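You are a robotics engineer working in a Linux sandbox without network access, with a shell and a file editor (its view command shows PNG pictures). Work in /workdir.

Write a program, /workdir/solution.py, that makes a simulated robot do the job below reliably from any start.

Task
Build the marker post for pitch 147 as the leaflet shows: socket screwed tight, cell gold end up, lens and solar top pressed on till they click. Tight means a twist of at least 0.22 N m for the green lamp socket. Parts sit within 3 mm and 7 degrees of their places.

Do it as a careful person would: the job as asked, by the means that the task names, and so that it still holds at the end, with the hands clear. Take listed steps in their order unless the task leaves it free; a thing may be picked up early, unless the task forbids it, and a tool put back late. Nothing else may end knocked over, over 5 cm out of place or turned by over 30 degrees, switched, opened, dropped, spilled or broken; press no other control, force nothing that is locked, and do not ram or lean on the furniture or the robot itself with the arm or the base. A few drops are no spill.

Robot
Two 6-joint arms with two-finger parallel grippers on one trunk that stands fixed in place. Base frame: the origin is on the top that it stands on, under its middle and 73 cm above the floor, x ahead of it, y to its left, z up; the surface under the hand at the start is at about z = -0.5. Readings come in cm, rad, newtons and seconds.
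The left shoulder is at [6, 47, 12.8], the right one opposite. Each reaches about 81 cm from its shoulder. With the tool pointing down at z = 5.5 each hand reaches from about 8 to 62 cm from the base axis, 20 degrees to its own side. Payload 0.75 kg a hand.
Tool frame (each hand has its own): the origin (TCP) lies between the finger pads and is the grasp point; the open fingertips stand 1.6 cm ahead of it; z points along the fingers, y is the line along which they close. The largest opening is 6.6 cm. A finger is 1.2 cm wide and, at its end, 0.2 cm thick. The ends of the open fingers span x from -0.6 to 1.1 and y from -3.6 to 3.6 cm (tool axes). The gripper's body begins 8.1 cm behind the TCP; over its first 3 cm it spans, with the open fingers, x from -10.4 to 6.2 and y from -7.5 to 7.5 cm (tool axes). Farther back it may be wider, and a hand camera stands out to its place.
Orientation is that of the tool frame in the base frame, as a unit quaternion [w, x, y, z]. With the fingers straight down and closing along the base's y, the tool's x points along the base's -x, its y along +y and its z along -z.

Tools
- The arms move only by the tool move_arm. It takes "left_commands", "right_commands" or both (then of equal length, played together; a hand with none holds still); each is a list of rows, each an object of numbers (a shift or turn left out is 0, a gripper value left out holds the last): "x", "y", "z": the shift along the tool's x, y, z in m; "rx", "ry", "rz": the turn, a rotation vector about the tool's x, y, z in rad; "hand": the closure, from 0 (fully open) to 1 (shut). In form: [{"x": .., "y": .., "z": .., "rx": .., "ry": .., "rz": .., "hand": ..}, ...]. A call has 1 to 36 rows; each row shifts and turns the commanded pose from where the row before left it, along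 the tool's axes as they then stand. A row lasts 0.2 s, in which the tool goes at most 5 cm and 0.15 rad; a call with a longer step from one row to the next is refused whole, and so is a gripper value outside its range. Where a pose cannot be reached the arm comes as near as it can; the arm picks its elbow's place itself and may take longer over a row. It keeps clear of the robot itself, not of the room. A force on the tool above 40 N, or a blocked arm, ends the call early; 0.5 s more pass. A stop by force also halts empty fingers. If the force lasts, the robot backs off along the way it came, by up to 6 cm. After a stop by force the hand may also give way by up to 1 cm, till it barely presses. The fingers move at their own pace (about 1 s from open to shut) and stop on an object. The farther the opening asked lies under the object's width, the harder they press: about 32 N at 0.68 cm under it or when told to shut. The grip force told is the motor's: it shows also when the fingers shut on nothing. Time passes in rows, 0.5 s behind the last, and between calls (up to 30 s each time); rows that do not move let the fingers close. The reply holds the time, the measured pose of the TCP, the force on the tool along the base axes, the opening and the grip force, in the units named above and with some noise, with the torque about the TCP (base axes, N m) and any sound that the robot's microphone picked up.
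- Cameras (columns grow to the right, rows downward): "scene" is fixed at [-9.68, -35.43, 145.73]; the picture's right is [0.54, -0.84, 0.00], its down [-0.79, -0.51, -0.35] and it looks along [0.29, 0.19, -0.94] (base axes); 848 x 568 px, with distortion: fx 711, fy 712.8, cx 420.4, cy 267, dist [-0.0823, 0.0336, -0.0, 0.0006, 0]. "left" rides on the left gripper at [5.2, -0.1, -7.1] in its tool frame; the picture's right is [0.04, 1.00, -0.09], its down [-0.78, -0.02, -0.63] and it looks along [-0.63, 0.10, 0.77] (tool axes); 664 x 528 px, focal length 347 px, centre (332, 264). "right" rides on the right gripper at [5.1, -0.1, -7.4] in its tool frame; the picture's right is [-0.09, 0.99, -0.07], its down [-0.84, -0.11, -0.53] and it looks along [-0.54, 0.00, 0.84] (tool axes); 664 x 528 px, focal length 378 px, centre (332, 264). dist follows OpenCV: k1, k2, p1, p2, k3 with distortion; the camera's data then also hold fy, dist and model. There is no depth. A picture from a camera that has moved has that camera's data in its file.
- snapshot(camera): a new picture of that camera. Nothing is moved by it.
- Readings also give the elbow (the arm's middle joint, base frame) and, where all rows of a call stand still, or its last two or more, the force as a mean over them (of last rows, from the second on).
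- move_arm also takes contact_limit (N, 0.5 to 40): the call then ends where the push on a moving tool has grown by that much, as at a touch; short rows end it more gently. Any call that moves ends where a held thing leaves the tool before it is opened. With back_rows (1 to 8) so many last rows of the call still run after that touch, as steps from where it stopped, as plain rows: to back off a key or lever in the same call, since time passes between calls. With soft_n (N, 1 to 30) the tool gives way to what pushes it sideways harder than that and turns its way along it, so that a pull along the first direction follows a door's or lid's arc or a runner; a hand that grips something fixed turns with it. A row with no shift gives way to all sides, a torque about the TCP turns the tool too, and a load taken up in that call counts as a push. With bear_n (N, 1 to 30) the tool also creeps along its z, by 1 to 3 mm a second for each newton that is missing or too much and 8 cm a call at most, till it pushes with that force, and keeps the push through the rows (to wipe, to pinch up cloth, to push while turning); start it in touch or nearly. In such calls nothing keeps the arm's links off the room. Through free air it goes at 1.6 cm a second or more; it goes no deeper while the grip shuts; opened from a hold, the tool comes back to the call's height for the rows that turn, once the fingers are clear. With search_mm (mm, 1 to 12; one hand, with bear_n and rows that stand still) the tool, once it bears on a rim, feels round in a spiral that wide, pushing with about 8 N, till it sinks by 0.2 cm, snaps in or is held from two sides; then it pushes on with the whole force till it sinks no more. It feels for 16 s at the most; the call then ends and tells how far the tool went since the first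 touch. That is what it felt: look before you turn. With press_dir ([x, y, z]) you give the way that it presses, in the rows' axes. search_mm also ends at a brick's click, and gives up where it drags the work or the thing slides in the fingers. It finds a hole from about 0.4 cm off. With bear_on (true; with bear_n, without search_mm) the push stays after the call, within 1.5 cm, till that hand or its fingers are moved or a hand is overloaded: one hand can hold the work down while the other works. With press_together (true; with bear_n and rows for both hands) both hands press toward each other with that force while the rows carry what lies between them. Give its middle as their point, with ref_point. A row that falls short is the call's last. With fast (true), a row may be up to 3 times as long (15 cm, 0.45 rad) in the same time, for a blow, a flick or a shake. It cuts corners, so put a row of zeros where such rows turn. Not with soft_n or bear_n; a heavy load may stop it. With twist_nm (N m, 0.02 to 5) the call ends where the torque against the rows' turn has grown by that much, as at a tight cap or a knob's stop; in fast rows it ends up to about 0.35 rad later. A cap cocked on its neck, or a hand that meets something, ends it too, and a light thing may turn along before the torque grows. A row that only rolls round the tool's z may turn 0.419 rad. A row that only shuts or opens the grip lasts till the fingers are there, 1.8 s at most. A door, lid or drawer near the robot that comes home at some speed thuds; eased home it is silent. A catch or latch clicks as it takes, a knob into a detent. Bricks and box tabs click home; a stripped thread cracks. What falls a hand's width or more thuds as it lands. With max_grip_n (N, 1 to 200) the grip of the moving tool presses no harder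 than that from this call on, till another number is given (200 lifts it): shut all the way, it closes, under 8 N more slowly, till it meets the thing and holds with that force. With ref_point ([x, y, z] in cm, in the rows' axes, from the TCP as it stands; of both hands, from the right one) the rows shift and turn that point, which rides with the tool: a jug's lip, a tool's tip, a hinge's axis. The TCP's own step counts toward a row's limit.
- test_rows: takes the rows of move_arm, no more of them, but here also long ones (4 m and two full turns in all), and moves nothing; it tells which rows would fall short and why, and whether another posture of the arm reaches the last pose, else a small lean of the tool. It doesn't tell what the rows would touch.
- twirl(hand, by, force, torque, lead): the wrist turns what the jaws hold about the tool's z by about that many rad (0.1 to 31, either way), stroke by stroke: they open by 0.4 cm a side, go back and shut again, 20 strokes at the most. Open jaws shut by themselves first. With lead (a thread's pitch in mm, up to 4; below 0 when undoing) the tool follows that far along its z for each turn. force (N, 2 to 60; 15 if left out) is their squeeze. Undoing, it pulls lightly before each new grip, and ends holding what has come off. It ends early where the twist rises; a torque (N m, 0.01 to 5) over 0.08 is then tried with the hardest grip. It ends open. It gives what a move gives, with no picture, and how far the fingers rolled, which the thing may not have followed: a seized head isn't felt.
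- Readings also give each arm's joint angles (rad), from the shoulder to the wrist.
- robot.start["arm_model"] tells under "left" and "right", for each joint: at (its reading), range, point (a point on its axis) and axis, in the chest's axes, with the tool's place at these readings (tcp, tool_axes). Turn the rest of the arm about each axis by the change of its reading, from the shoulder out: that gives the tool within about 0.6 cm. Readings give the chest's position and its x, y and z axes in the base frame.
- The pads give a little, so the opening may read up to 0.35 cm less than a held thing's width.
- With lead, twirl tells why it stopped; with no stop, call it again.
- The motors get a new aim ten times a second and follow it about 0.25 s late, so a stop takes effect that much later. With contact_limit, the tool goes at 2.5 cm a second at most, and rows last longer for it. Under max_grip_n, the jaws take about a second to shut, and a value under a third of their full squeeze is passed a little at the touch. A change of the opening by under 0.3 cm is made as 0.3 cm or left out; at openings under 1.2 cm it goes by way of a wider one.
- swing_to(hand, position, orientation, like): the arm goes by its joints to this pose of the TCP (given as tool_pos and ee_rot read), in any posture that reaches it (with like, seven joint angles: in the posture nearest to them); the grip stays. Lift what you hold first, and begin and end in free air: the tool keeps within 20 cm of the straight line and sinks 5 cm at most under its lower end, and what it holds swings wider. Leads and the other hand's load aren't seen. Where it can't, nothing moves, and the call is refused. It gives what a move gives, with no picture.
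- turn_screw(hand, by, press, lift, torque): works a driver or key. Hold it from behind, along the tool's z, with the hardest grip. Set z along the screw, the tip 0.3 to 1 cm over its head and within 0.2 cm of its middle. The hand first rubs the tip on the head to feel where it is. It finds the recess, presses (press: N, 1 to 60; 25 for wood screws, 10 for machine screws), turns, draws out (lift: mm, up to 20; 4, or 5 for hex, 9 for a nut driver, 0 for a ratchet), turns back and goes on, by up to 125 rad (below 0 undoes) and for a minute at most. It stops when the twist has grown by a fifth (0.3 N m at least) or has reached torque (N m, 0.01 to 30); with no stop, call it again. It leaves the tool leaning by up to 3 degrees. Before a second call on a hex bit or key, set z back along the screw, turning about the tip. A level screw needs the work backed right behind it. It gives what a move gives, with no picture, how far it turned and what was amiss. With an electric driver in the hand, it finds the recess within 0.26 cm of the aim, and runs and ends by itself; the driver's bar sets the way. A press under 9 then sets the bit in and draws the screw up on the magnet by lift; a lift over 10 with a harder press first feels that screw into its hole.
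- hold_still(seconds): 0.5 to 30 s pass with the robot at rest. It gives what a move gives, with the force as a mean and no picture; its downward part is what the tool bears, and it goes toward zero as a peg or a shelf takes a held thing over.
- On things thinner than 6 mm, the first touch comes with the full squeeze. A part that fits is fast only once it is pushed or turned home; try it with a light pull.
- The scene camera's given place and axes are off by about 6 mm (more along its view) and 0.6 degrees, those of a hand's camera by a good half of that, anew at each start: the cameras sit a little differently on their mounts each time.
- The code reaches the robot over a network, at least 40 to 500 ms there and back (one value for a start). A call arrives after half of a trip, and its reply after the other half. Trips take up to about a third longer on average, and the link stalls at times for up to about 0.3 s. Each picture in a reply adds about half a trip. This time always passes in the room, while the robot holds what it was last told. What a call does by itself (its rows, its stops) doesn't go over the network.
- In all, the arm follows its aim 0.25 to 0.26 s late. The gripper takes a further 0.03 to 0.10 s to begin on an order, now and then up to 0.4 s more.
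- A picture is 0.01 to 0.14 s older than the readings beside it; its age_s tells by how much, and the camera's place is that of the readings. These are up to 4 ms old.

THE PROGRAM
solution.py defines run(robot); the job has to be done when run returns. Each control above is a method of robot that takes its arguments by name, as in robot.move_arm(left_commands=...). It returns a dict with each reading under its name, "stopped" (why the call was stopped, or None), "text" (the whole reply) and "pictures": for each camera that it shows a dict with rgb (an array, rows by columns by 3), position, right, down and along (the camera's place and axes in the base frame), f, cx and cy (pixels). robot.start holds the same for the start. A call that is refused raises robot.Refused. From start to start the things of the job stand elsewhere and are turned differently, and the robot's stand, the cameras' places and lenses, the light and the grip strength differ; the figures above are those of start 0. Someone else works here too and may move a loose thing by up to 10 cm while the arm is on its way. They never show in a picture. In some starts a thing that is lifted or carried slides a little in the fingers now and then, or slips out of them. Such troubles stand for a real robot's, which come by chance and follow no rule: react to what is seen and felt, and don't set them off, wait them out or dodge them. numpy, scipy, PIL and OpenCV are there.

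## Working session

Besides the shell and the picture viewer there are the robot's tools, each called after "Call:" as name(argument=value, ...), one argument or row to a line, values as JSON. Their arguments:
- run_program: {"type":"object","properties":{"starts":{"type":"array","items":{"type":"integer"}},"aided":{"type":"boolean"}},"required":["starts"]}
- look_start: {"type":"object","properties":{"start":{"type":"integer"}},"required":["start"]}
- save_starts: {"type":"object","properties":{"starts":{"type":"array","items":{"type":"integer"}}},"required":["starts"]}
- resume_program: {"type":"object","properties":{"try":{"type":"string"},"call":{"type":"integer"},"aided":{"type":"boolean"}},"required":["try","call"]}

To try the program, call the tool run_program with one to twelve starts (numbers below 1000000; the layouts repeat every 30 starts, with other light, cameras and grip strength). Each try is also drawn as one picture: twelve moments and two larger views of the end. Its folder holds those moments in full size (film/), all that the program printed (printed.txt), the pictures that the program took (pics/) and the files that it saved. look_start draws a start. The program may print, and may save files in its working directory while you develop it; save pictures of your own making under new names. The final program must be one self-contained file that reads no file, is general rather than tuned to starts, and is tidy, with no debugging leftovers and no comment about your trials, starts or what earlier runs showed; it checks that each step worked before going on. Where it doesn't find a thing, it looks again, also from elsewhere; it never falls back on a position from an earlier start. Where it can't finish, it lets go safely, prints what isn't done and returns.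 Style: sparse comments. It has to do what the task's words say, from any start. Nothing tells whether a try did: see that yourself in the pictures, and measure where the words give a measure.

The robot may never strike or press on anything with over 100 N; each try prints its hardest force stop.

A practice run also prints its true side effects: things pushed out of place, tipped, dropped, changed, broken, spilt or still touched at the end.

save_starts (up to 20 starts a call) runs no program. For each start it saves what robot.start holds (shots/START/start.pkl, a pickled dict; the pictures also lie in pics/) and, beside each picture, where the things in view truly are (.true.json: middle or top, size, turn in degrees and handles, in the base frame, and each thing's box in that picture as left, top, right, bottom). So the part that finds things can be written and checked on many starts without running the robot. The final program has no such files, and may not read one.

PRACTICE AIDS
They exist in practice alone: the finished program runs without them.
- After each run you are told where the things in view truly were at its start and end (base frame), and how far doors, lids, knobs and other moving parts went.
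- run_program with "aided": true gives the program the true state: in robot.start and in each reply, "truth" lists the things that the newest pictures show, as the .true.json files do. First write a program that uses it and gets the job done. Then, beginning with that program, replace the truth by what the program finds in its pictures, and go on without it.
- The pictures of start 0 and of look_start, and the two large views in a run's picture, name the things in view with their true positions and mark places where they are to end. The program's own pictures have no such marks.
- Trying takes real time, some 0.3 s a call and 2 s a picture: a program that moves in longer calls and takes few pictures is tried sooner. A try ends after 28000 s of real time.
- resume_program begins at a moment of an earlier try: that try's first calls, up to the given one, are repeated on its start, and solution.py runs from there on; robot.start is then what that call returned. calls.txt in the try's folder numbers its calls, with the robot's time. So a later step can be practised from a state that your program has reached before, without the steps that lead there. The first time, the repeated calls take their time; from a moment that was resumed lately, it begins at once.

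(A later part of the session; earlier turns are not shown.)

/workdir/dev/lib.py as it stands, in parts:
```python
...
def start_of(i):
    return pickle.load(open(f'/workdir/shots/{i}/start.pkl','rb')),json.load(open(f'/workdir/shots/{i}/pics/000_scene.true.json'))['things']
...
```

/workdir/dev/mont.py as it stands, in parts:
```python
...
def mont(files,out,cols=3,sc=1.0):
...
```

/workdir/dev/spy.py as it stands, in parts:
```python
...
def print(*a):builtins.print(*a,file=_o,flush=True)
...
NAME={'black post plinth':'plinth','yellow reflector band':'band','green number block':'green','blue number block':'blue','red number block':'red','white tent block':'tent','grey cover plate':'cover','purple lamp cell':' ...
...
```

```bash
cd /workdir && grep -v "lower\|spot" runs/018_start5/out.txt | tr -s ' ' | cut -c1-170
```

```text
plinth [ 32.4 -21.7 0.9] 0 onward 0.65 right
 grasp 0.65 right 45
 look 134 [ 0.25 -0.12 0.18] 0.54
 look 137 [0.02 0.03 0.19] 0.53
 grip 146 5.61 5.68 [ 0.55 -0.52 -0.48]
 >> 147 move_arm stopped in row 5 (right hand): the held thing left the tool; the commanded pose is now the measured one
Trying again: the right arm stopped: stopped in row 5 (right hand): the held thing left the tool; the commanded pose is now the measured one.
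plinth [ 32.8 -21.7 0.9] 0 onward 0.59 right
 grasp 0.59 right 45
 look 179 [ 0.34 -0.17 0.14] 0.59
 look 182 [-0.26 0.25 0.13] 0.57
 grip 189 5.61 5.68 [ 0.32 0.72 -0.04]
 study 192 [ 0.2 -0.01 0.12 -0.32 0.85 -0.12] 0.57 0.56 5.61
 study 198 [-0.06 -0.08 0.11 -0.11 0.24 0.05] 0.6 0.59 5.61
 post 198 [-0.37 -0.66 0.02 0.05 -0.01 -0.02] 0.6
 study 204 [-0.2 -0.21 0.34 0.24 0.51 0.21] 0.64 0.63 5.61
 post 204 [ 0.02 0.45 0.21 -0.03 -0.01 -0.08] 0.56
 study 210 [ 0.14 0.19 -0.26 -0.59 -0.43 -0.43] 0.57 0.55 5.61
 thread [-0.4 0.2 -4.3 -0.7 0.5 -0.3]
 seated 226 [0.6 0.1 2.5] 0.1 0.69
band [ 18.2 -10.8 0.6] 0 onward 0.95 right
 grasp 0.95 right 45
 look 234 [ 0.03 0.31 -0.08] 0.61
 look 237 [-0.11 -0.22 -0.08] 0.56
 grip 245 5.1 5.24 [-0.4 1. 0.63]
 study 248 [-0.5 -0.4 0.6 -0. 2. -0. ] 0.55 0.55 5.1
 study 252 [ 0.01 -0. -0.05 -0.3 0.16 -0.21] 0.56 0.56 5.1
 post 252 [ 0.1 -0.43 -0.06 0.02 0.01 0.15] 0.52
 study 257 [ 0. -0. 0.04 0.05 -0.1 0. ] 0.58 0.57 5.1
 post 257 [-0.44 0.6 0.11 -0.02 -0.01 -0.11] 0.56
 study 263 [-0.17 -0.06 0.17 0.39 0.55 0.29] 0.55 0.53 5.1
 thread [ 0.2 -0.1 -4.8 0.8 0.4 0.2]
 seated 275 [0.3 0.1 1.6] 0.2 0.77
green [43.2 18. 1.6] 0 onward 0.12 left
 grasp 0.12 left 39
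 look 286 [-0.29 0.31 0.07] 0.74
 look 289 [-0.13 -0.09 0.12] 0.59
 grip 301 4.8 4.89 [-0.35 0.85 -0.52]
 study 304 [ 0.16 -0.17 0.21 0.77 0.67 0.3 ] 0.53 0.52 4.8
 study 309 [ 0.1 -0.02 -0.18 -0.12 0.06 -0.13] 0.57 0.57 4.8
 post 309 [ 0.74 0.21 -0.06 -0.04 0.01 0.4 ] 0.59
 study 314 [ 0.04 -0.07 0.09 0.14 0.26 0.17] 0.63 0.62 4.8
 post 314 [ 0.48 0.23 -0.14 -0.03 0.01 0.04] 0.58
 study 320 [-0. 0.1 -0.7 -0.5 -1.9 -0.4] 0.58 0.5 4.8
 thread [-1. -0.3 -6.1 -0.8 2. 0.2]
 seated 335 [ 0.4 -0. 2.5] 0.1 0.54
blue [33. 19.1 1.6] 0 onward 0.93 left
 grasp 0.93 left 45
 look 343 [ 0.28 -0.26 0.12] 0.67
 look 346 [-0.33 -0.21 0.18] 0.73
 grip 353 4.8 4.89 [-0.9 -0.17 -0.65]
 study 356 [ 0.07 -0.04 0.29 -0.18 0.75 -0.34] 0.53 0.52 4.8
 study 361 [-0.04 0.01 -0. 0.04 0.03 -0.01] 0.57 0.57 4.8
 post 361 [-0.04 -0.22 0.04 -0.03 0. -0.09] 0.54
 study 366 [ 0.01 0.03 0. -0.18 0.07 -0.1 ] 0.57 0.57 4.8
 post 366 [-0.49 0.51 -0. 0.01 -0.01 0.06] 0.46
 study 372 [ 0.07 -0.01 -0.59 -0.3 -1.11 -0. ] 0.63 0.59 4.8
 thread [ 0.2 0.4 -3.3 0.9 0.2 -0.3]
 seated 385 [-0.2 -0.5 3. ] 0.1 0.54
red [58.1 -9.9 1.6] 0 onward 1.0 right
 grasp 1.0 right 42
 look 396 [-0.44 -0.07 0.11] 0.61
 look 399 [-0.14 0.15 0.38] 0.48
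 grip 407 4.8 4.89 [0.77 1.01 0.94]
 study 410 [ 1.9 -0. -0.5 0.4 0.9 0. ] 0.58 0.57 4.8
 study 414 [-0. -0. -0.02 0.01 0.11 0.03] 0.58 0.58 4.8
 post 414 [-0.61 -1.15 0.04 0.04 -0. 0.03] 0.47
 study 420 [-0.02 -0.02 0.06 0.08 0.04 0.05] 0.6 0.6 4.8
 post 420 [ 0.88 0.25 0.02 -0.01 0.01 -0.64] 0.52
 study 428 [ 0.2 0. -1.2 -0.4 -2.8 -0.2] 0.6 0.57 4.8
 thread [-1.8 0.1 -4. -0.8 2.9 0.2]
 seated 440 [0.3 0.6 2.4] 0.1 0.76
band [11.7 8.5 0.6] 0 onward 0.95 left
 grasp 0.95 left 45
 look 450 [ 0.14 -0.23 -0.08] 0.65
 look 453 [ 0.02 -0.14 -0.09] 0.62
 grip 460 5.1 5.24 [ 0.22 -0.34 -0.79]
 study 463 [ 0.2 0. -0. 0.1 1.4 -0.2] 0.48 0.47 5.1
 study 468 [-0.68 0.12 1.07 -0.02 0.56 0.32] 0.52 0.51 5.1
 post 468 [-0.26 0.43 -0.04 -0.01 0.01 0.45] 0.49
 study 473 [ 0.5 -0.1 -0.5 -0.1 -1.9 -0. ] 0.54 0.52 5.1
 post 473 [ 0.44 0.05 0.01 -0.01 0. 0.24] 0.52
 study 482 [-0.1 -0.06 0.22 -0.28 0.31 0.03] 0.51 0.51 5.1
 thread [ 0.2 -0.3 -5.1 0. 0.5 -0.4]
 seated 493 [-0.4 -0.4 2.8] 0.2 0.53
tent [ 35.5 -37.2 1.6] 0 onward 1.0 right
 grasp 1.0 right 42
 look 504 [0.05 0.05 0.12] 0.84
 look 507 [-0.03 -0.08 0.2 ] 0.76
 grip 515 4.8 4.89 [0.32 0.13 0.38]
 study 518 [ 0.55 0.16 0.26 0.1 0.56 -0.03] 0.61 0.61 4.8
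 study 523 [-0.09 -0.26 -0.02 -0.17 0. 0.05] 0.6 0.6 4.8
 post 523 [-0.85 -0.48 0.06 0.04 0.01 -0.3 ] 0.48
 study 528 [ 0.01 0. 0.01 0.58 -0.02 0.27] 0.63 0.62 4.8
 post 528 [ 0.16 -0.37 -0.19 0.05 -0.01 -0.28] 0.49
 study 534 [ 0.2 0.1 -1. -0.1 -2.3 -0.1] 0.58 0.51 4.8
 thread [ 0.3 1.1 -3.8 2.1 0.1 -0.3]
 seated 544 [0. 0.5 4.3] 0.5 0.67
cover [20.3 41.1 0.5] 0 onward -9 None
 grasp -0.55 left 42
 look 553 [ 0.35 -0.38 -0.03] 0.65
 look 556 [ 0.27 -0.07 -0. ] 0.64
 grip 563 5.61 5.7 [ 0.24 -0.88 0.44]
 study 566 [ 0.26 -0.18 -0.23 0.15 0.42 -0.15] 0.57 0.57 5.61
 study 571 [-0.01 0.02 0.06 0.11 -0.42 0.11] 0.52 0.51 5.61
 post 571 [ 0.27 0.29 -0.05 -0.02 0. 0.41] 0.44
 study 576 [-0.15 -0.04 0.25 -0.25 0.35 0.1 ] 0.59 0.58 5.61
 post 576 [ 0.28 0.46 -0.16 -0.04 -0.01 0.06] 0.52
 study 582 [-0.2 0.16 0.29 -1.07 0.29 -0.31] 0.55 0.55 5.61
 thread [ 0.5 0.3 -7. 0.9 -0. -0.1]
 seated 591 [ 0. -0.6 3.8] 0.1 0.53
socket [46.7 -0.3 1.5] 0 onward 0.85 left
 grasp 0.85 left -45
 look 600 [-0.37 1.09 0. ] 0.33
 look 603 [-0. -1.02 0.18] 0.27
 grip 613 4.77 4.77 [ 0.6 -0.2 -1.6]
 study 616 [ 1. -0.4 2.5 -0. -8.3 0. ] 0.45 0.31 4.77
 study 620 [ 0.03 -0.02 -0.09 -0.04 -0.14 0.03] 0.35 0.36 4.77
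 post 620 [-0.04 -0.79 0.08 0. -0. 0.64] 0.32
 study 624 [-0.3 0.1 1.7 0. 5.1 -0. ] 0.37 0.33 4.77
 post 624 [-0.27 0.62 0.09 0. -0. -0.2 ] 0.24
 study 634 [ 0.5 -0.2 -1.7 -0. -4.5 0. ] 0.39 0.36 4.77
 thread [ 0.1 0.3 -3.7 -4.5 1. 0.1]
 seated 641 [0.2 1. 1.3] 0.6 0.36
 stroke left -48.0 126
 post 645 [ 0.24 0.15 0.75 0. -0. 0.23] 0.26
 gap 0.43 0.38
 post 649 [-1.2 0.95 0.19 0.01 -0.02 -0.28] 0.29
 gap 0.43 0.33
 twists 669 4.74 [0.04 0.07 0.04 0.06 0.07 0.02 0.07 0.04 0.05 0.09 0.1 0.11 0.1 0.11]
 post 674 [-0.59 0.29 -0.27 -0.01 -0.01 0.15] 0.28
 gap 0.43 0.33
 twists 690 4.77 [0. 0.07 0.08 0.08 0.02 0.04 0.03 0.03 0.08 0.08 0.1 0.11 0.13 0.14]
 post 695 [-0.38 0.1 -0.46 -0. -0. -0.07] 0.24
 gap 0.43 0.26
 twists 712 4.77 [0.09 0.09 0.09 0.06 0.09 0.04 0.02 0.04 0.08 0.09 0.1 0.06 0.05 0.1 ]
 post 717 [-0.49 0.23 -0.55 0. -0.01 -0.14] 0.26
 gap 0.42 0.33
 twists 733 4.8 [0.07 0.09 0.09 0.08 0.05 0.04 0.04 0.09 0.08 0.09 0.08 0.09 0.11 0.13]
 post 738 [-0.02 0.26 -0.17 0.01 -0.01 0.01] 0.28
 gap 0.42 0.36
 twists 754 4.8 [0.08 0.04 0.09 0.07 0.06 0.09 0.08 0.09 0.09 0.09 0.08 0.09 0.09 0.14]
 post 759 [ 0.69 -0.09 -0.22 0.01 -0. -0.08] 0.21
 gap 0.38 0.26
 twists 775 4.83 [0.04 0.08 0.09 0.08 0.05 0.07 0.05 0.03 0.08 0.06 0.04 0.11 0.12 0.11]
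 post 780 [-0.97 -0.13 -0.17 0.01 -0. -0. ] 0.21
 gap 0.34 0.28
 twists 797 4.8 [0.05 0.04 0.11 0.07 0.07 0.05 0.02 0.07 0.08 0. 0.1 0.07 0.09 0.16]
 post 802 [-0.09 0.1 -0.41 0. -0. -0.22] 0.24
 gap 0.34 0.27
 twists 818 4.77 [0.09 0.02 0.09 0.07 0.06 0.05 0.03 0.02 0.04 0.06 0.07 0.08 0.09 0.16]
 post 823 [-1.02 -0.18 -0.29 0.02 0.01 0.42] 0.28
 gap 0.34 0.31
 twists 840 4.71 [0.08 0.02 0.03 0.12 0.09 0.08 0.07 0.05 0.1 0.04 0.04 0.11 0.14 0.15]
 post 845 [ 0.54 0.36 -0.58 0.01 0. -0.01] 0.25
 gap 0.34 0.26
 twists 861 4.74 [0.01 0.05 0.04 0.11 0.09 0.05 0.05 0.08 0.1 0.07 0.1 0.11 0.15 0.14]
 post 866 [ 0.12 0.01 -0.34 0.01 -0. -0.01] 0.26
 gap 0.3 0.32
 twists 886 4.71 [0.09 0.07 0.09 0.07 0.06 0.06 0.06 0.05 0.05 0.1 0.12 0.17 0.19 0.22 0.21 0.25 0.29]
 post 891 [ 0.77 -0.3 -0.47 0.01 -0. -0.92] 0.23
 gap 0.28 0.31
 twists 899 4.71 [0.3 0.36 0.47 0.6 ]
 post 903 [ 1.8 -0.5 -0. -0. -0. -1.5] 0.3
 gap 0.28 0.41
cell [ 27.3 -39.7 2.5] 0 onward 0.97 right
 grasp 0.97 right -40
 look 914 [-0.07 -0.12 0.04] 0.53
 look 917 [ 0.16 -0.33 -0.1 ] 0.5
 grip 924 1.71 1.79 [-0.24 -0.61 -1.01]
 study 927 [-1.5 -0. 1.8 -0. 1.4 0. ] 0.54 0.52 1.71
 study 932 [ 0.16 0.05 -0.19 -0. 0.09 0. ] 0.5 0.5 1.71
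 post 932 [ 0.1 -2.3 -0.2 -0. -0. -0.4] 0.44
 study 936 [-0.09 0.11 0.14 -0.04 0.24 0.03] 0.54 0.53 1.71
 post 936 [ 0. 0.12 -0.15 0. -0.01 -0.64] 0.4
 study 940 [ 1.4 -0.1 -1.7 0. 1. -0. ] 0.46 0.42 1.71
 thread [-0.9 -1.9 -5.1 -1. 0.2 -0.3]
 seated 951 [-0.4 0.3 1.6] 0.4 0.36
ring [ 48.1 -42.9 0.8] 0 onward 1.0 right
 grasp 1.0 right -40
 look 959 [ 0.18 -0.41 0.02] 0.48
 look 962 [0.09 0.27 0.04] 0.45
 grip 971 2.88 2.98 [-0.04 -0.22 0.13]
 study 974 [ 0.7 0. -1.4 0. 2.7 -0. ] 0.57 0.56 2.88
 study 979 [-0.01 0.08 0.04 -0.01 0.07 0.01] 0.56 0.56 2.88
 post 979 [ 0.01 0.19 -0.06 0. -0.01 0. ] 0.36
 study 984 [-0.13 -0.05 0.2 -0.01 -0.09 0.01] 0.57 0.57 2.88
 post 984 [ 0.07 0.06 0.09 -0. -0.01 -0.27] 0.4
 study 994 [ 0.02 0.09 -0.04 -0.01 0.21 0.01] 0.59 0.59 2.88
 thread [ 0.7 -0.2 4.1 -0.6 -1.3 0.3]
 study 997 [ 0.08 -0. -0.14 -0.01 0.03 0.01] 0.58 0.58 2.88
 post 997 [ 0.02 -0.23 0.08 0.01 0.01 0.84] 0.4
 study 1003 [ 0.01 -0. -0.03 -0.01 -0.04 0.01] 0.58 0.58 2.88
 thread [ 0.1 0.9 -8.3 0. 0.1 0.2]
 seated 1017 [-0.16 -0.04 -0.34] 0.1 0.16
lens [18.1 20.9 2.6] 0 onward 0.91 right
 grasp 0.91 right -45
 look 1026 [-0.02 -0.34 -0.12] 0.38
 look 1029 [0.54 0.76 0.36] 0.29
 grip 1036 4.77 4.96 [0. 2.3 1.7]
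 study 1039 [-1.6 0.2 -1.5 -0.1 -1.2 0.1] 0.49 0.49 4.77
 study 1043 [-0.02 -0.05 -0.07 -0.08 0.24 0.08] 0.43 0.43 4.77
 post 1043 [ 1.3 2. 0.1 0. 0. -0. ] 0.28
 study 1047 [-0.1 -0. 1.5 0. 1.3 -0. ] 0.37 0.36 4.77
 post 1047 [-1.2 -1.7 0.6 -0. -0. -0.1] 0.17
 study 1053 [ 0.2 0. -1.8 -0. -1.2 0. ] 0.47 0.44 4.77
 thread [-0. -0.6 -3.4 1.2 -0.3 0.1]
 seated 1063 [0.7 2.1 0.5] 0.5 0.25
 press right 0.4625322536018218 150.00000000000003
 post 1067 [0.9 1.8 0.5 0. 0. 0.1] 0.27
 push 1074 0.0 [0.4 1.1 3.4] [1.4 2.7 6.8] 4.47
 push 1075 2.0 [0.2 0.7 3.3] [1.7 4. 6.1] 4.47
 push 1076 4.0 [-0.4 -0.5 3. ] [3.5 5.6 7.5] 4.47
 push 1077 6.0 [-0.5 -0.5 2.9] [1.6 3.6 7.8] 4.47
 push 1078 8.0 [-1.3 -2. 3.3] [-0.7 -0.7 4.5] 4.47
 push 1079 10.0 [-1.2 -1.8 3.5] [1.4 1.7 5.4] 4.47
 push 1080 12.0 [-0.8 -0.4 3. ] [ 0.5 -0.6 5.9] 4.47
 push 1081 14.0 [-0.3 0. 2.9] [-1. -2.6 7.3] 4.47
 push 1082 16.0 [-0.2 0. 3. ] [-0.3 -0.4 7.7] 4.47
 push 1083 18.0 [-0.2 -0.1 2.8] [-0.9 -1.9 9.6] 4.47
 push 1084 20.0 [-0.2 -0.1 2.8] [-0.7 -0.6 11.8] 4.47
 push 1085 22.0 [-0.2 -0.1 2.7] [-1.6 -0.5 13. ] 4.47
 push 1086 24.0 [-0. 0. 2.7] [ 0.2 1.2 16.1] 4.47
 push 1087 26.0 [-0.2 -0.2 2.5] [-1.8 -1.9 14.3] 4.47
 >> 1088 move_arm heard: snap
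 push 1088 28.0 [0.1 0.4 1.8] [-1.4 -1.1 17.1] 4.47
top [28.2 36.6 0.9] 0 onward -8.56 left
 grasp 1.0 left -25
 look 1099 [ 1.18 -0.42 -0.28] 0.51
 look 1102 [ 0.22 -0.07 -0.19] 0.48
 grip 1110 5.52 5.72 [-0.33 -0.02 -0.33]
 study 1113 [-0.12 -0.14 -1. -0.03 0.18 0.01] 0.52 0.46 5.52
 landing 0 0.8343935508061983 [35.4 19.7 0. ]
 study 1117 [-0.82 0.09 1.02 0.01 -0.19 -0. ] 0.51 0.51 5.52
top [35.4 19.7 0.9] 0 onward 0.83 left
 grasp 0.83 left -45
 look 1130 [ 0.49 0.12 -0.05] 0.55
 look 1133 [ 0.32 -0.71 0.23] 0.5
 grip 1141 5.58 5.72 [-0.29 0.23 -0.38]
 study 1144 [ 0.13 -0.01 -0.6 -0.04 0.11 0.04] 0.49 0.49 5.58
 study 1149 [-0.37 -0.4 0.24 -0.07 -0.73 0.07] 0.48 0.48 5.58
 post 1149 [ 0.3 -1.4 0.2 0. 0. 0. ] 0.24
 study 1155 [-0.05 0.01 0.13 -0.06 0.02 0.06] 0.49 0.49 5.58
 post 1155 [ 0.32 -0.16 -0.1 0.01 0. -0. ] 0.22
 study 1165 [ 0.24 0.06 -0.36 -0.02 0.02 0.02] 0.45 0.45 5.58
 thread [ 0.2 -0.3 -2.8 0.4 0.2 -0.6]
 study 1168 [-0.21 -0.08 0.3 -0.03 -0.02 0.03] 0.5 0.5 5.58
 post 1168 [-0.22 -0.03 -0.03 0.01 -0. 0. ] 0.25
 study 1179 [ 0.08 -0. -0.11 -0.01 -0.06 0.01] 0.46 0.46 5.58
 thread [ 0.2 -0.2 -3. 0.4 0.2 -0.1]
 seated 1187 [-0.3 0.1 1.7] 1.1 0.37
 press left 0.12733537400283523 130.0
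 post 1191 [-0.3 -1.5 1. -0. -0. -0. ] 0.52
 push 1196 0.0 [ 1.8 -0.9 2.4] [ 3.1 -3.4 3.2] 1.53
 push 1197 2.0 [ 0.9 -0.1 2.3] [ 2.8 -3.4 5.4] 1.53
 push 1198 4.0 [-0.4 0. 2.5] [ 1.9 -1.9 3.6] 1.53
 push 1199 6.0 [0.3 0.9 2.2] [0.2 0. 6.5] 1.53
 push 1200 8.0 [0.4 1.1 2.2] [ 1. -3.6 8.7] 1.53
 push 1201 10.0 [-0.6 0.8 2. ] [ 0.5 -0.1 8.4] 1.53
 push 1202 12.0 [-1.7 1.6 2.2] [-0.8 2.3 6. ] 1.53
 push 1203 14.0 [-0.4 1.5 2.1] [-2. 2.9 7.4] 1.53
 push 1204 16.0 [-0.4 0.7 2.2] [-1.9 2.6 7.8] 1.53
 push 1205 18.0 [-1.5 -0.3 2. ] [ 0. 0.1 11.3] 1.53
 push 1206 20.0 [-1.5 -0.4 1.9] [-1.1 1.4 11.8] 1.53
 >> 1207 move_arm heard: snap
 push 1207 22.0 [-1.2 0.1 0.8] [-1.5 1.9 12.6] 1.53
The marker post is built.
END calls 1215 shots 157 cpu 65 wall 2383
```

```bash
cd /workdir; ls runs/018_start5/pics | head -5; cat > dev/crop.py <<'EOF'
import sys,cv2
from dev.mont import mont
run=sys.argv[1];full=sys.argv[2]=='f'
ims=[cv2.imread(f'/workdir/runs/{run}/d{int(n):04d}.jpg') for n in sys.argv[2+full:]]
mont(ims,'/tmp/m.png',3 if len(ims)!=4 else 2,.7) if full else mont([i[10:370,150:510] for i in ims],'/tmp/m.png',3,1.4)
EOF
python3 dev/crop.py 018_start5 603 616 624 641 903 1017 1029 1063 1155
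cat > /tmp/t5.py <<'EOF'
from dev.lib import *
R={}
for i in range(40):
    s,t=start_of(i);F=[x for x in t if 'foot' in x['name']]
    if not F:continue
    k=(F[0]['size'][0]/16*.4+F[0]['size'][2]/22.8*.6)
    for x in t:
        if x['name'] in NAME:R.setdefault(NAME[x['name']],[]).append(np.array(x['size'])/k)
np.set_printoptions(precision=3)
for k,v in R.items():print(k,np.mean(v,0),np.std(v,0).max().round(3))
EOF
python3 /tmp/t5.py
```

```text
000_left.json
000_left.png
000_right.json
000_right.png
000_scene.json
plinth [5.595 5.595 1.797] 0.029
band [5.1   5.1   1.194] 0.031
green [4.799 4.799 3.209] 0.031
blue [4.798 4.798 3.209] 0.032
red [4.799 4.799 3.209] 0.031
tent [4.799 4.799 3.209] 0.031
cover [5.595 5.595 0.996] 0.033
cell [1.797 1.797 4.954] 0.03
ring [3.008 3.008 1.596] 0.03
socket [4.799 4.799 3.008] 0.031
lens [4.842 4.842 5.099] 0.029
top [5.594 5.594 1.797] 0.029
foot [16.011 16.011 22.789] 0.015
```

View /tmp/m.png

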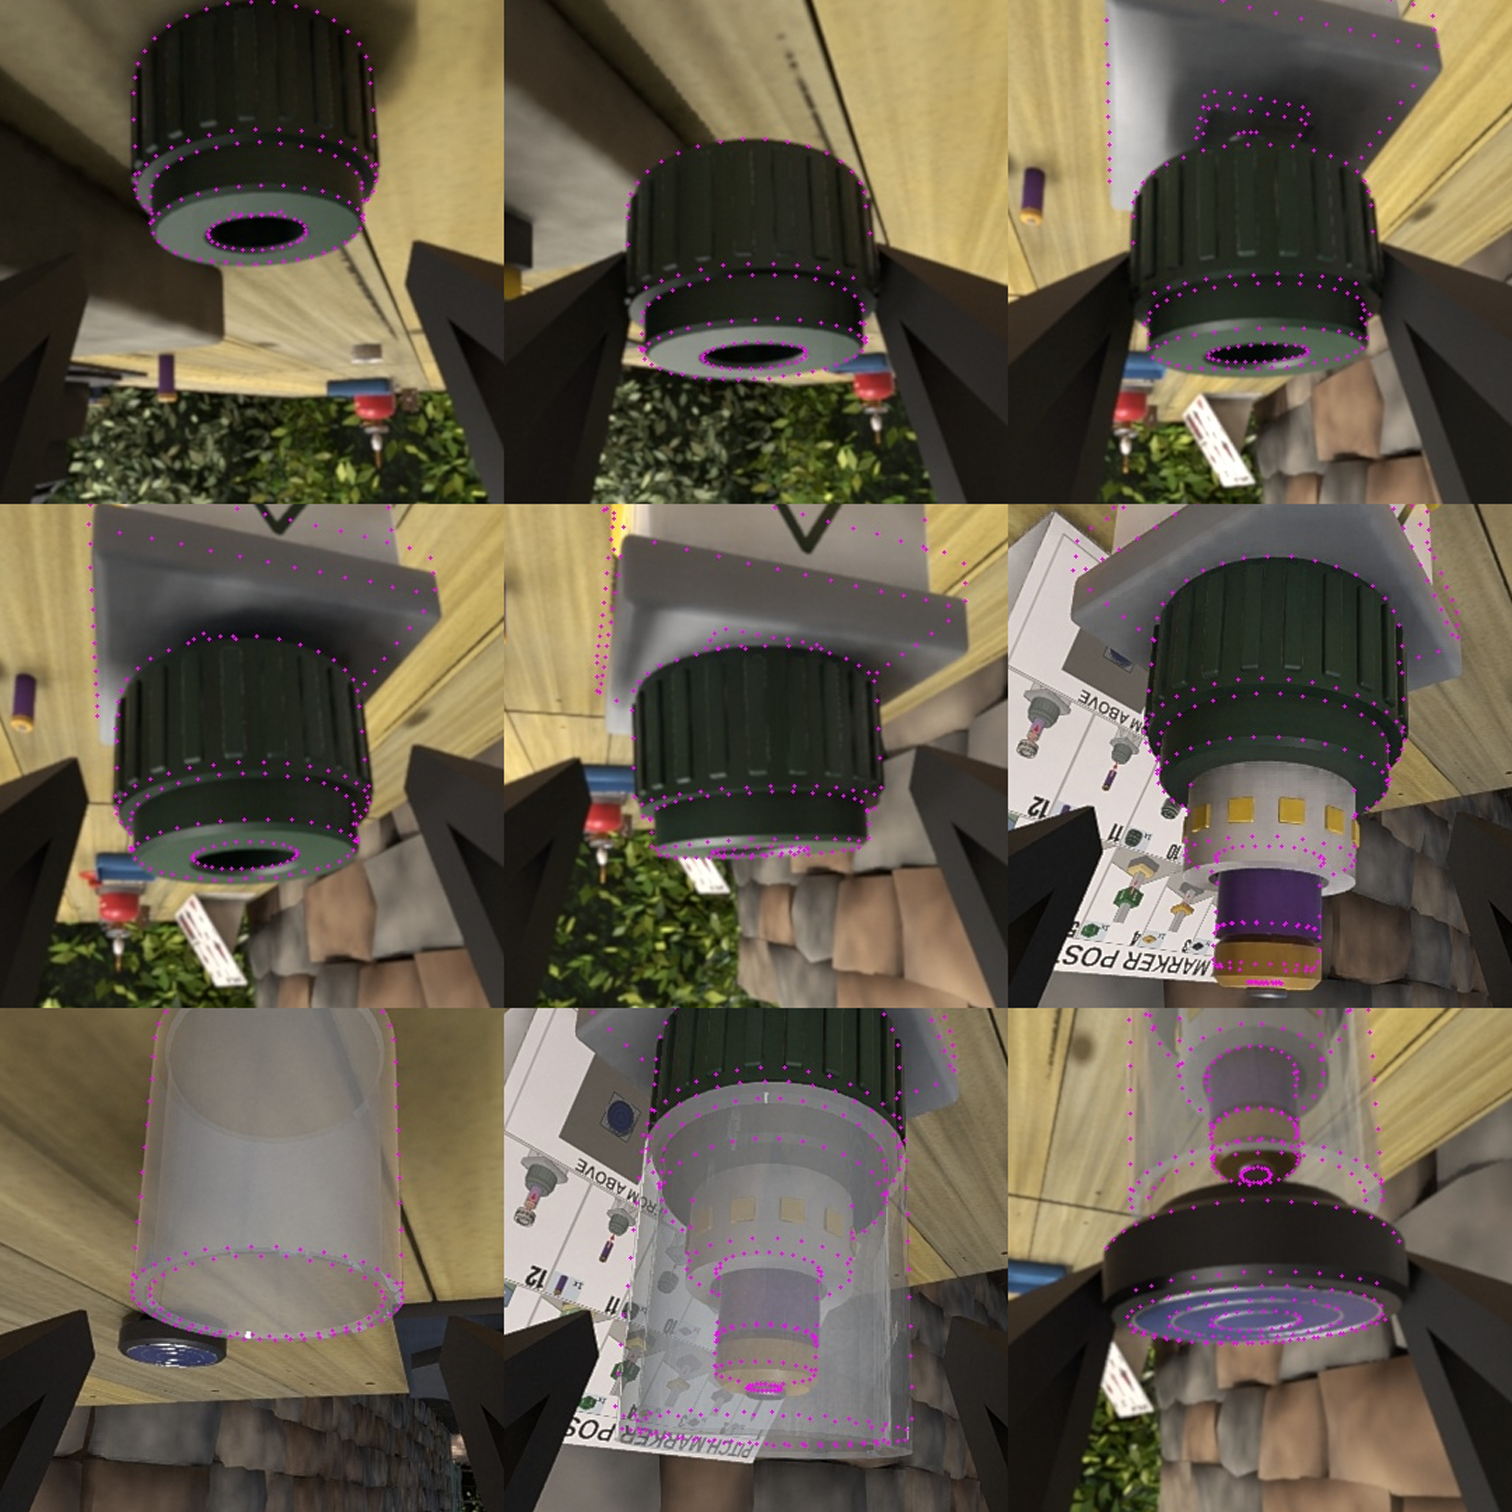

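```bash
cd /workdir; ls; wc -l src/*.py dev/*.py; cat mk; ls runs
```

```text
dev
mk
pics
py
runs
shots
solution.py
src
start0
   165 src/a_geom.py
   170 src/b_arm.py
   256 src/c_vision.py
   122 src/d_plan.py
    59 src/e_calib.py
   165 src/f_find.py
   175 src/g_bench.py
   209 src/h_handle.py
   274 src/i_job.py
    59 dev/ba.py
    21 dev/cal.py
    18 dev/campose.py
     5 dev/crop.py
    14 dev/e1.py
    27 dev/e2.py
    41 dev/e3.py
    27 dev/e4.py
    19 dev/e5.py
    14 dev/ed.py
    20 dev/errm.py
    23 dev/fingfit.py
    57 dev/kin0.py
    32 dev/lag.py
    22 dev/lib.py
    14 dev/mkcal.py
    12 dev/mont.py
    19 dev/s1.py
    33 dev/spy.py
     9 dev/t_cal.py
    17 dev/t_det.py
    25 dev/util.py
   130 dev/vis0.py
   102 dev/x0.py
    10 dev/x1.py
    42 dev/x2.py
    15 dev/x2h.py
    16 dev/x3.py
    32 dev/x4.py
     1 dev/xcal.py
  2471 total
#!/bin/sh
cd /workdir; cat src/[a-z]_*.py dev/spy.py > solution.py; python3 -c "import ast;ast.parse(open('solution.py').read())"
003_start0
004_start0
005_start0
005_start2
005_start5
006_start0
007_start0
008_start0
008_start5
009_start0
010_start0
010_start2
010_start5
011_start5
012_start5
013_start5
014_start5
015_start5
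016_start17
016_start18
017_start0
017_start1
017_start11
017_start16
017_start17
017_start22
017_start23
017_start27
017_start29
017_start4
017_start7
017_start8
018_start5
```

```bash
cd /workdir; cat src/a_geom.py src/b_arm.py
```

```text
"""Builds the marker post in the order that its leaflet shows. Lengths are in cm, poses are 4 x 4 matrices."""
import itertools
from collections import namedtuple
from contextlib import suppress
from functools import lru_cache

import cv2
import numpy as np
from numpy.linalg import inv, norm
from scipy.optimize import least_squares
from scipy.spatial.transform import Rotation

X, Y, Z = range(3)
UP = np.array([0., 0., 1.])
DEG = np.pi / 180
EYE = np.eye(4)
rng = np.random.default_rng(0)


class Trouble(Exception):
    """A step did not work."""


class Missing(Trouble):
    """A part cannot be had, so trying again will not help."""


# ---------------------------------------------------------------- geometry

def frame(axes, origin):
    pose = np.eye(4)
    pose[:3, :3], pose[:3, 3] = axes, origin
    return pose


def shift(x=0., y=0., z=0.):
    return frame(EYE[:3, :3], (x, y, z))


def spin(axis, angle):
    i, j = (axis + 1) % 3, (axis + 2) % 3
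    pose = np.zeros(np.shape(angle) + (4, 4))
    pose[..., axis, axis] = pose[..., 3, 3] = 1
    pose[..., i, i] = pose[..., j, j] = np.cos(angle)
    pose[..., j, i] = np.sin(angle)
    pose[..., i, j] = -pose[..., j, i]
    return pose


def twist(v):
    return frame(cv2.Rodrigues(np.array(v[3:], float))[0], v[:3])


def untwist(pose):
    return np.r_[pose[:3, 3], Rotation.from_matrix(pose[:3, :3]).as_rotvec()]


def apply(pose, points):
    return np.asarray(points) @ pose[:3, :3].T + pose[:3, 3]


def apply_each(poses, points):
    return points @ poses[..., :3, :3].swapaxes(-1, -2) + poses[..., None, :3, 3]


def unit(v):
    return v / np.maximum(norm(v, axis=-1, keepdims=True), 1e-9)


def yaw_of(pose):
    return np.arctan2(pose[1, 0], pose[0, 0])


def lean_of(pose):
    return np.arccos(np.clip(pose[2, 2], -1, 1))


def wrap(angle, period=2 * np.pi):
    return (angle + period / 2) % period - period / 2


def between(a, b, step=1.):
    """Poses on the straight way from a to b, without a."""
    v = untwist(inv(a) @ b)
    n = int(max(norm(v[:3]), 20 * norm(v[3:])) / step) + 1
    return np.array([a @ twist(v * i / n) for i in range(1, n + 1)])


Box = namedtuple("Box", "pose half radius")


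def distance(boxes, points):
    """Signed distance from each point to the nearest box; a box's upright edges are rounded by its radius."""
    flat = points.reshape(-1, 3)
    nearest = np.full(len(flat), 99.)
    for box in boxes:
        d = abs((flat - box.pose[:3, 3]) @ box.pose[:3, :3]) - box.half
        out = np.maximum(d, 0)
        side = np.hypot(out[:, X], out[:, Y]) + np.minimum(np.maximum(d[:, X], d[:, Y]), 0) - box.radius
        gap = np.hypot(np.maximum(side, 0), out[:, Z]) + np.minimum(np.maximum(side, d[:, Z]), 0)
        nearest = np.minimum(nearest, gap)
    return nearest.reshape(points.shape[:-1])


# ---------------------------------------------------------------- the parts

Solid = namedtuple("Solid", "square r z0 z1 hole bevel")


def sleeve(r, height):
    return Solid(True, r, 0, height, 1.04, .13),


SHAPES = {
    "foot": (Solid(True, 8, 0, 3.33, 0, .24), Solid(True, .985, 3.33, 21.43, 0, .05),
             Solid(False, .48, 21.43, 22.88, 0, .08)),
    "plinth": sleeve(2.8, 1.78), "band": sleeve(2.58, 1.18), "cover": sleeve(2.81, .98),
    "green": sleeve(2.41, 3.18), "blue": sleeve(2.41, 3.18), "red": sleeve(2.41, 3.18), "tent": sleeve(2.41, 3.18),
    "socket": (Solid(False, 2.35, 0, 2.17, 0, .06), Solid(False, 2.07, 2.17, 2.95, .97, .12)),
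    "cell": (Solid(False, .88, 0, 4.13, 0, .02), Solid(False, .88, 4.13, 4.76, 0, .05),
             Solid(False, .3, 4.76, 5, 0, 0)),
    "ring": (Solid(False, 1.47, 0, 1.55, .95, 0),),
    "lens": (Solid(False, 2.445, 0, 5.07, 2.125, 0),),
    "top": (Solid(False, 2.82, .63, 1.75, 0, .15),) + tuple(Solid(False, r, 1.8, 1.8, 0, 0) for r in (2.4, 1.68, .9)),
}


class Thing:
    """A part or the foot. Its frame has the origin in the middle of its underside and z along its axis."""

    def __init__(self, kind, pose, scale):
        self.kind, self.pose, self.scale = kind, pose, scale
        self.fitted = False

    @property
    def shape(self):
        return [Solid(s.square, *(self.scale * v for v in s[1:])) for s in SHAPES[self.kind]]

    @property
    def square(self):
        return SHAPES[self.kind][0].square

    @property
    def radius(self):
        return self.shape[0].r

    @property
    def height(self):
        return self.shape[-1].z1

    @property
    def tipped(self):
        """Quarter turns by which it is from upright."""
        return round(lean_of(self.pose) / (90 * DEG))

    @property
    def middle(self):
        return apply(self.pose, UP * self.height / 2)

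    def boxes(self):
        solids = self.shape if self.kind == "foot" else [Solid(self.square, self.radius, 0, self.height, 0, 0)]
        return [Box(self.pose @ shift(z=(s.z0 + s.z1) / 2), (s.r * s.square, s.r * s.square, (s.z1 - s.z0) / 2),
                    s.r * (not s.square)) for s in solids]


# ---------------------------------------------------------------- the arms

LOW = np.array([-3.054, -1.815, .035, -3.054, .1, -3.054])
HIGH = np.array([3.054, 1.22, 3.106, 3.054, 2.199, 3.054])
ELBOW, WRIST, HAND = shift(5.955, 0, 30), shift(z=30), shift(z=19.97)
MASSES = (.8, (4, 0, 21, 1)), (.75, (0, 0, 18, 1)), (.8, (-1.8, 0, -10.5, 1))
SAG = np.array([0, 2.1, 2.6, 17, 8, 0]) / 1000
PLAY = .0015
OPEN = 6.6
PINCH = np.array([.3, 0, 1.3])

# Balls (x, y, z, radius) that cover the links.
UPPER_BALLS = np.array([(0, 0, z, 4.5) for z in (12, 18, 24, 30)])
FORE_BALLS = np.array([(0, 0, z, 4.5) for z in (0, 6, 12, 18, 24, 30)])
HAND_BALLS = np.array([(-.5, 0, -16, 3.8), (-1.7, 0, -11.8, 3), (-5.5, 0, -12, 1.6)]
                      + [(0, y, -8.8, 2.3) for y in (-6, -3, 0, 3, 6)]
                      + [(x, y, z, 1.5) for x, z in ((-9.6, -11), (-7.8, -11.9)) for y in (-1, 1)])
FINGER_BALLS = np.array([(.3, .1, 1.1, .55), (.3, .5, 0, .85), (.3, 1, -1.6, 1.3),
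                         (1.6, 1.4, -4, 1.5), (-1.2, 1.4, -4, 1.5), (0, 1.6, -6.2, 2.2)])


def chain(q):
    """Frames of upper arm, forearm and tool, seen from the shoulder."""
    a = np.moveaxis(q, -1, 0)
    upper = spin(Z, a[0]) @ spin(Y, a[1])
    fore = upper @ ELBOW @ spin(Y, a[2])
    return upper, fore, fore @ WRIST @ spin(Z, a[3]) @ spin(Y, a[4]) @ spin(Z, a[5]) @ HAND


def unchain(tool):
    """Joint angles for a tool frame; the elbow is straight where it is too far away."""
    w = tool[..., :3, 3] - HAND[Z, 3] * tool[..., :3, Z]
    upper, kink, fore = norm(ELBOW[:3, 3]), np.arctan2(ELBOW[X, 3], ELBOW[Z, 3]), WRIST[Z, 3]
    bend = np.arccos(np.clip(((w * w).sum(-1) - upper ** 2 - fore ** 2) / (2 * upper * fore), -1, 1))
    waist = np.arctan2(w[..., Y], w[..., X])
    pitch = (np.arctan2(norm(w[..., :2], axis=-1), w[..., Z])
             - np.arctan2(fore * np.sin(bend), upper + fore * np.cos(bend)))
    m = spin(Y, -pitch - bend) @ spin(Z, -waist) @ tool
    return np.stack([waist, pitch - kink, bend + kink, np.arctan2(m[..., Y, Z], m[..., X, Z]),
                     np.arccos(np.clip(m[..., Z, Z], -1, 1)), np.arctan2(m[..., Z, Y], -m[..., Z, X])], -1)


def gravity(q, push=0.):
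    """Joint torques that carry the arm's weight while the fingertips push down with so many newtons."""
    links = chain(q[..., None, :] + 1e-5 * np.eye(7, 6))
    energy = sum(.0981 * mass * (link @ centre)[..., Z] for link, (mass, centre) in zip(links, MASSES))
    energy -= push / 100 * (links[2] @ np.r_[PINCH, 1])[..., Z]
    return (energy[..., :6] - energy[..., 6:]) / 1e-5


def leeway(q):
    """How far the joints are from their limits, the elbow from being straight and the wrist from the waist's axis."""
    pitch, bend = q[..., 1], q[..., 2]
    wrist = ELBOW[Z, 3] * np.sin(pitch) + ELBOW[X, 3] * np.cos(pitch) + WRIST[Z, 3] * np.sin(pitch + bend)
    return np.minimum(np.minimum(q - LOW, HIGH - q).min(-1), np.minimum((bend - .4) / 2, (wrist - 3) / 25))


def attitude(heading, tilt):
    """The tool pointing down, leaning by tilt so that the fingers point to the camera's side, which is heading."""
    return spin(Z, heading) @ spin(Y, np.pi - tilt) @ spin(Z, np.pi)


class Arm:
    def __init__(self, robot, side):
        self.robot, self.side = robot, side
        self.outward = 1 if side == "left" else -1
        self.shoulder = shift(6, 47 * self.outward, 12.81)
        self.errors = np.zeros(12)
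        self.load = self.hold = None
        self.snapped = False
        self.read(robot.start)
        self.aim = self.q + SAG * gravity(self.q)
        self.friction, self.sense = np.array([0, .0021, .002, 0, 0, 0]), np.zeros(6)
        self.mount = self.told_mount = inv(self.told) @ camera_frame(robot.start["pictures"][side])

    def read(self, reply):
        axes = Rotation.from_quat(reply[self.side + "_ee_rot"], scalar_first=True).as_matrix()
        self.told = frame(axes, reply[self.side + "_tool_pos"])
        self.q = unchain(inv(self.shoulder) @ self.told)
        self.width = reply[self.side + "_grip_width"]
        self.force = np.array(reply[self.side + "_ft_force"])
        self.torque = np.array(reply[self.side + "_ft_torque"])
        self.snapped |= any("heard" in line and "snap" in line for line in reply["text"].splitlines())
        self.reply = reply

    def links(self, q, errors=None):
        """True link frames at the joint readings q; errors are those of the shoulder's frame and of the readings."""
        errors = self.errors if errors is None else errors
        base = self.shoulder @ twist(errors[:6])
        return [base @ link for link in chain(q + errors[6:])]

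    def solve(self, tool):
        return unchain(inv(self.shoulder @ twist(self.errors[:6])) @ tool) - self.errors[6:]

    @property
    def tool(self):
        return self.links(self.q)[2]

    def hand_balls(self, width, fingers=True):
        finger = FINGER_BALLS[0 if fingers else 3:] + [0, width / 2, 0, 0]
        return np.vstack([HAND_BALLS, np.r_[self.mount[:3, 3] - .3 * self.mount[:3, Z], .9],
                          finger, finger * [1, -1, 1, 1]])

    def balls(self, q, hand):
        sets = UPPER_BALLS, FORE_BALLS, hand
        centres = [apply_each(link, balls[:, :3]) for link, balls in zip(self.links(q), sets)]
        return np.concatenate(centres, -2), np.concatenate(sets)[:, 3]

    def rows(self, path):
        poses = chain(np.vstack([self.aim, path]))[2]
        rows = []
        for a, b in zip(poses, poses[1:]):
            for c in between(a, b, 2.9):
                rows.append(dict(zip(("x", "y", "z", "rx", "ry", "rz"),
                                     (untwist(inv(a) @ c) / [100, 100, 100, 1, 1, 1]).tolist())))
                a = c
        return rows

    def send(self, path, closure=None, **options):
        """Plays joint aims as rows; a call that ends early or falls short is trouble."""
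        rows = self.rows(path)
        if closure is not None:
            rows[0]["hand"] = float(closure)
        for i in range(0, len(rows), 36):
            reply = self.robot.move_arm(**{self.side + "_commands": rows[i:i + 36]}, **options)
            self.read(reply)
            if reply["stopped"] or "out of reach" in reply["text"]:
                self.aim = self.q
                raise Trouble(f"the {self.side} arm stopped: {reply['stopped'] or 'out of reach'}")
        self.aim = path[-1]

    def follow(self, path, learn=.25, **options):
        """Tracks joint readings, leading each joint by its dead band and learning from where it comes to rest."""
        path = np.asarray(path)
        weight = gravity(path)
        sense = np.tanh(np.diff(np.vstack([self.q, path]), axis=0) / .002)
        self.send(path + SAG * weight + (PLAY + self.friction * abs(weight)) * sense, **options)
        short = np.clip(path[-1] - self.q, -.02, .02)
        self.aim = self.aim - learn * short
        turned = (self.friction > 0) & (self.sense * sense[-1] < -.5)
        self.friction[turned] = np.clip(self.friction + learn * short * sense[-1] / (abs(weight[-1]) + 3),
                                        .0005, .006)[turned]
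        self.sense = sense[-1]

    def line(self, goal, step=1., learn=.25, **options):
        path = self.solve(between(self.tool, goal, step))
        if leeway(path).min() < min(.015, leeway(self.q) - .01) or abs(np.diff(np.vstack([self.q, path]), axis=0)).max() > 1:
            raise Trouble(f"the {self.side} arm cannot go straight there")
        self.follow(path, learn, **options)

    def settle(self, goal, slack=(.1, .1, .1), turn=.012, tries=12):
        """Corrects until the pinch point is where the goal has it; slack is along the base's axes."""
        for _ in range(tries):
            miss = apply(self.tool, PINCH) - apply(goal, PINCH)
            if (abs(miss) < slack).all() and norm(untwist(inv(goal) @ self.tool)[3:]) < turn:
                return True
            self.line(goal, learn=.2)
        return False

    def grip(self, width, **options):
        self.send([self.aim] * 3, closure=np.clip(1 - width / OPEN, 0, 1), **options)

    def rest(self, seconds=.5):
        self.read(self.robot.hold_still(seconds=seconds))

    def look(self):
        self.rest()
        return View(self, self.robot.snapshot(camera=self.side)["pictures"][self.side])
```

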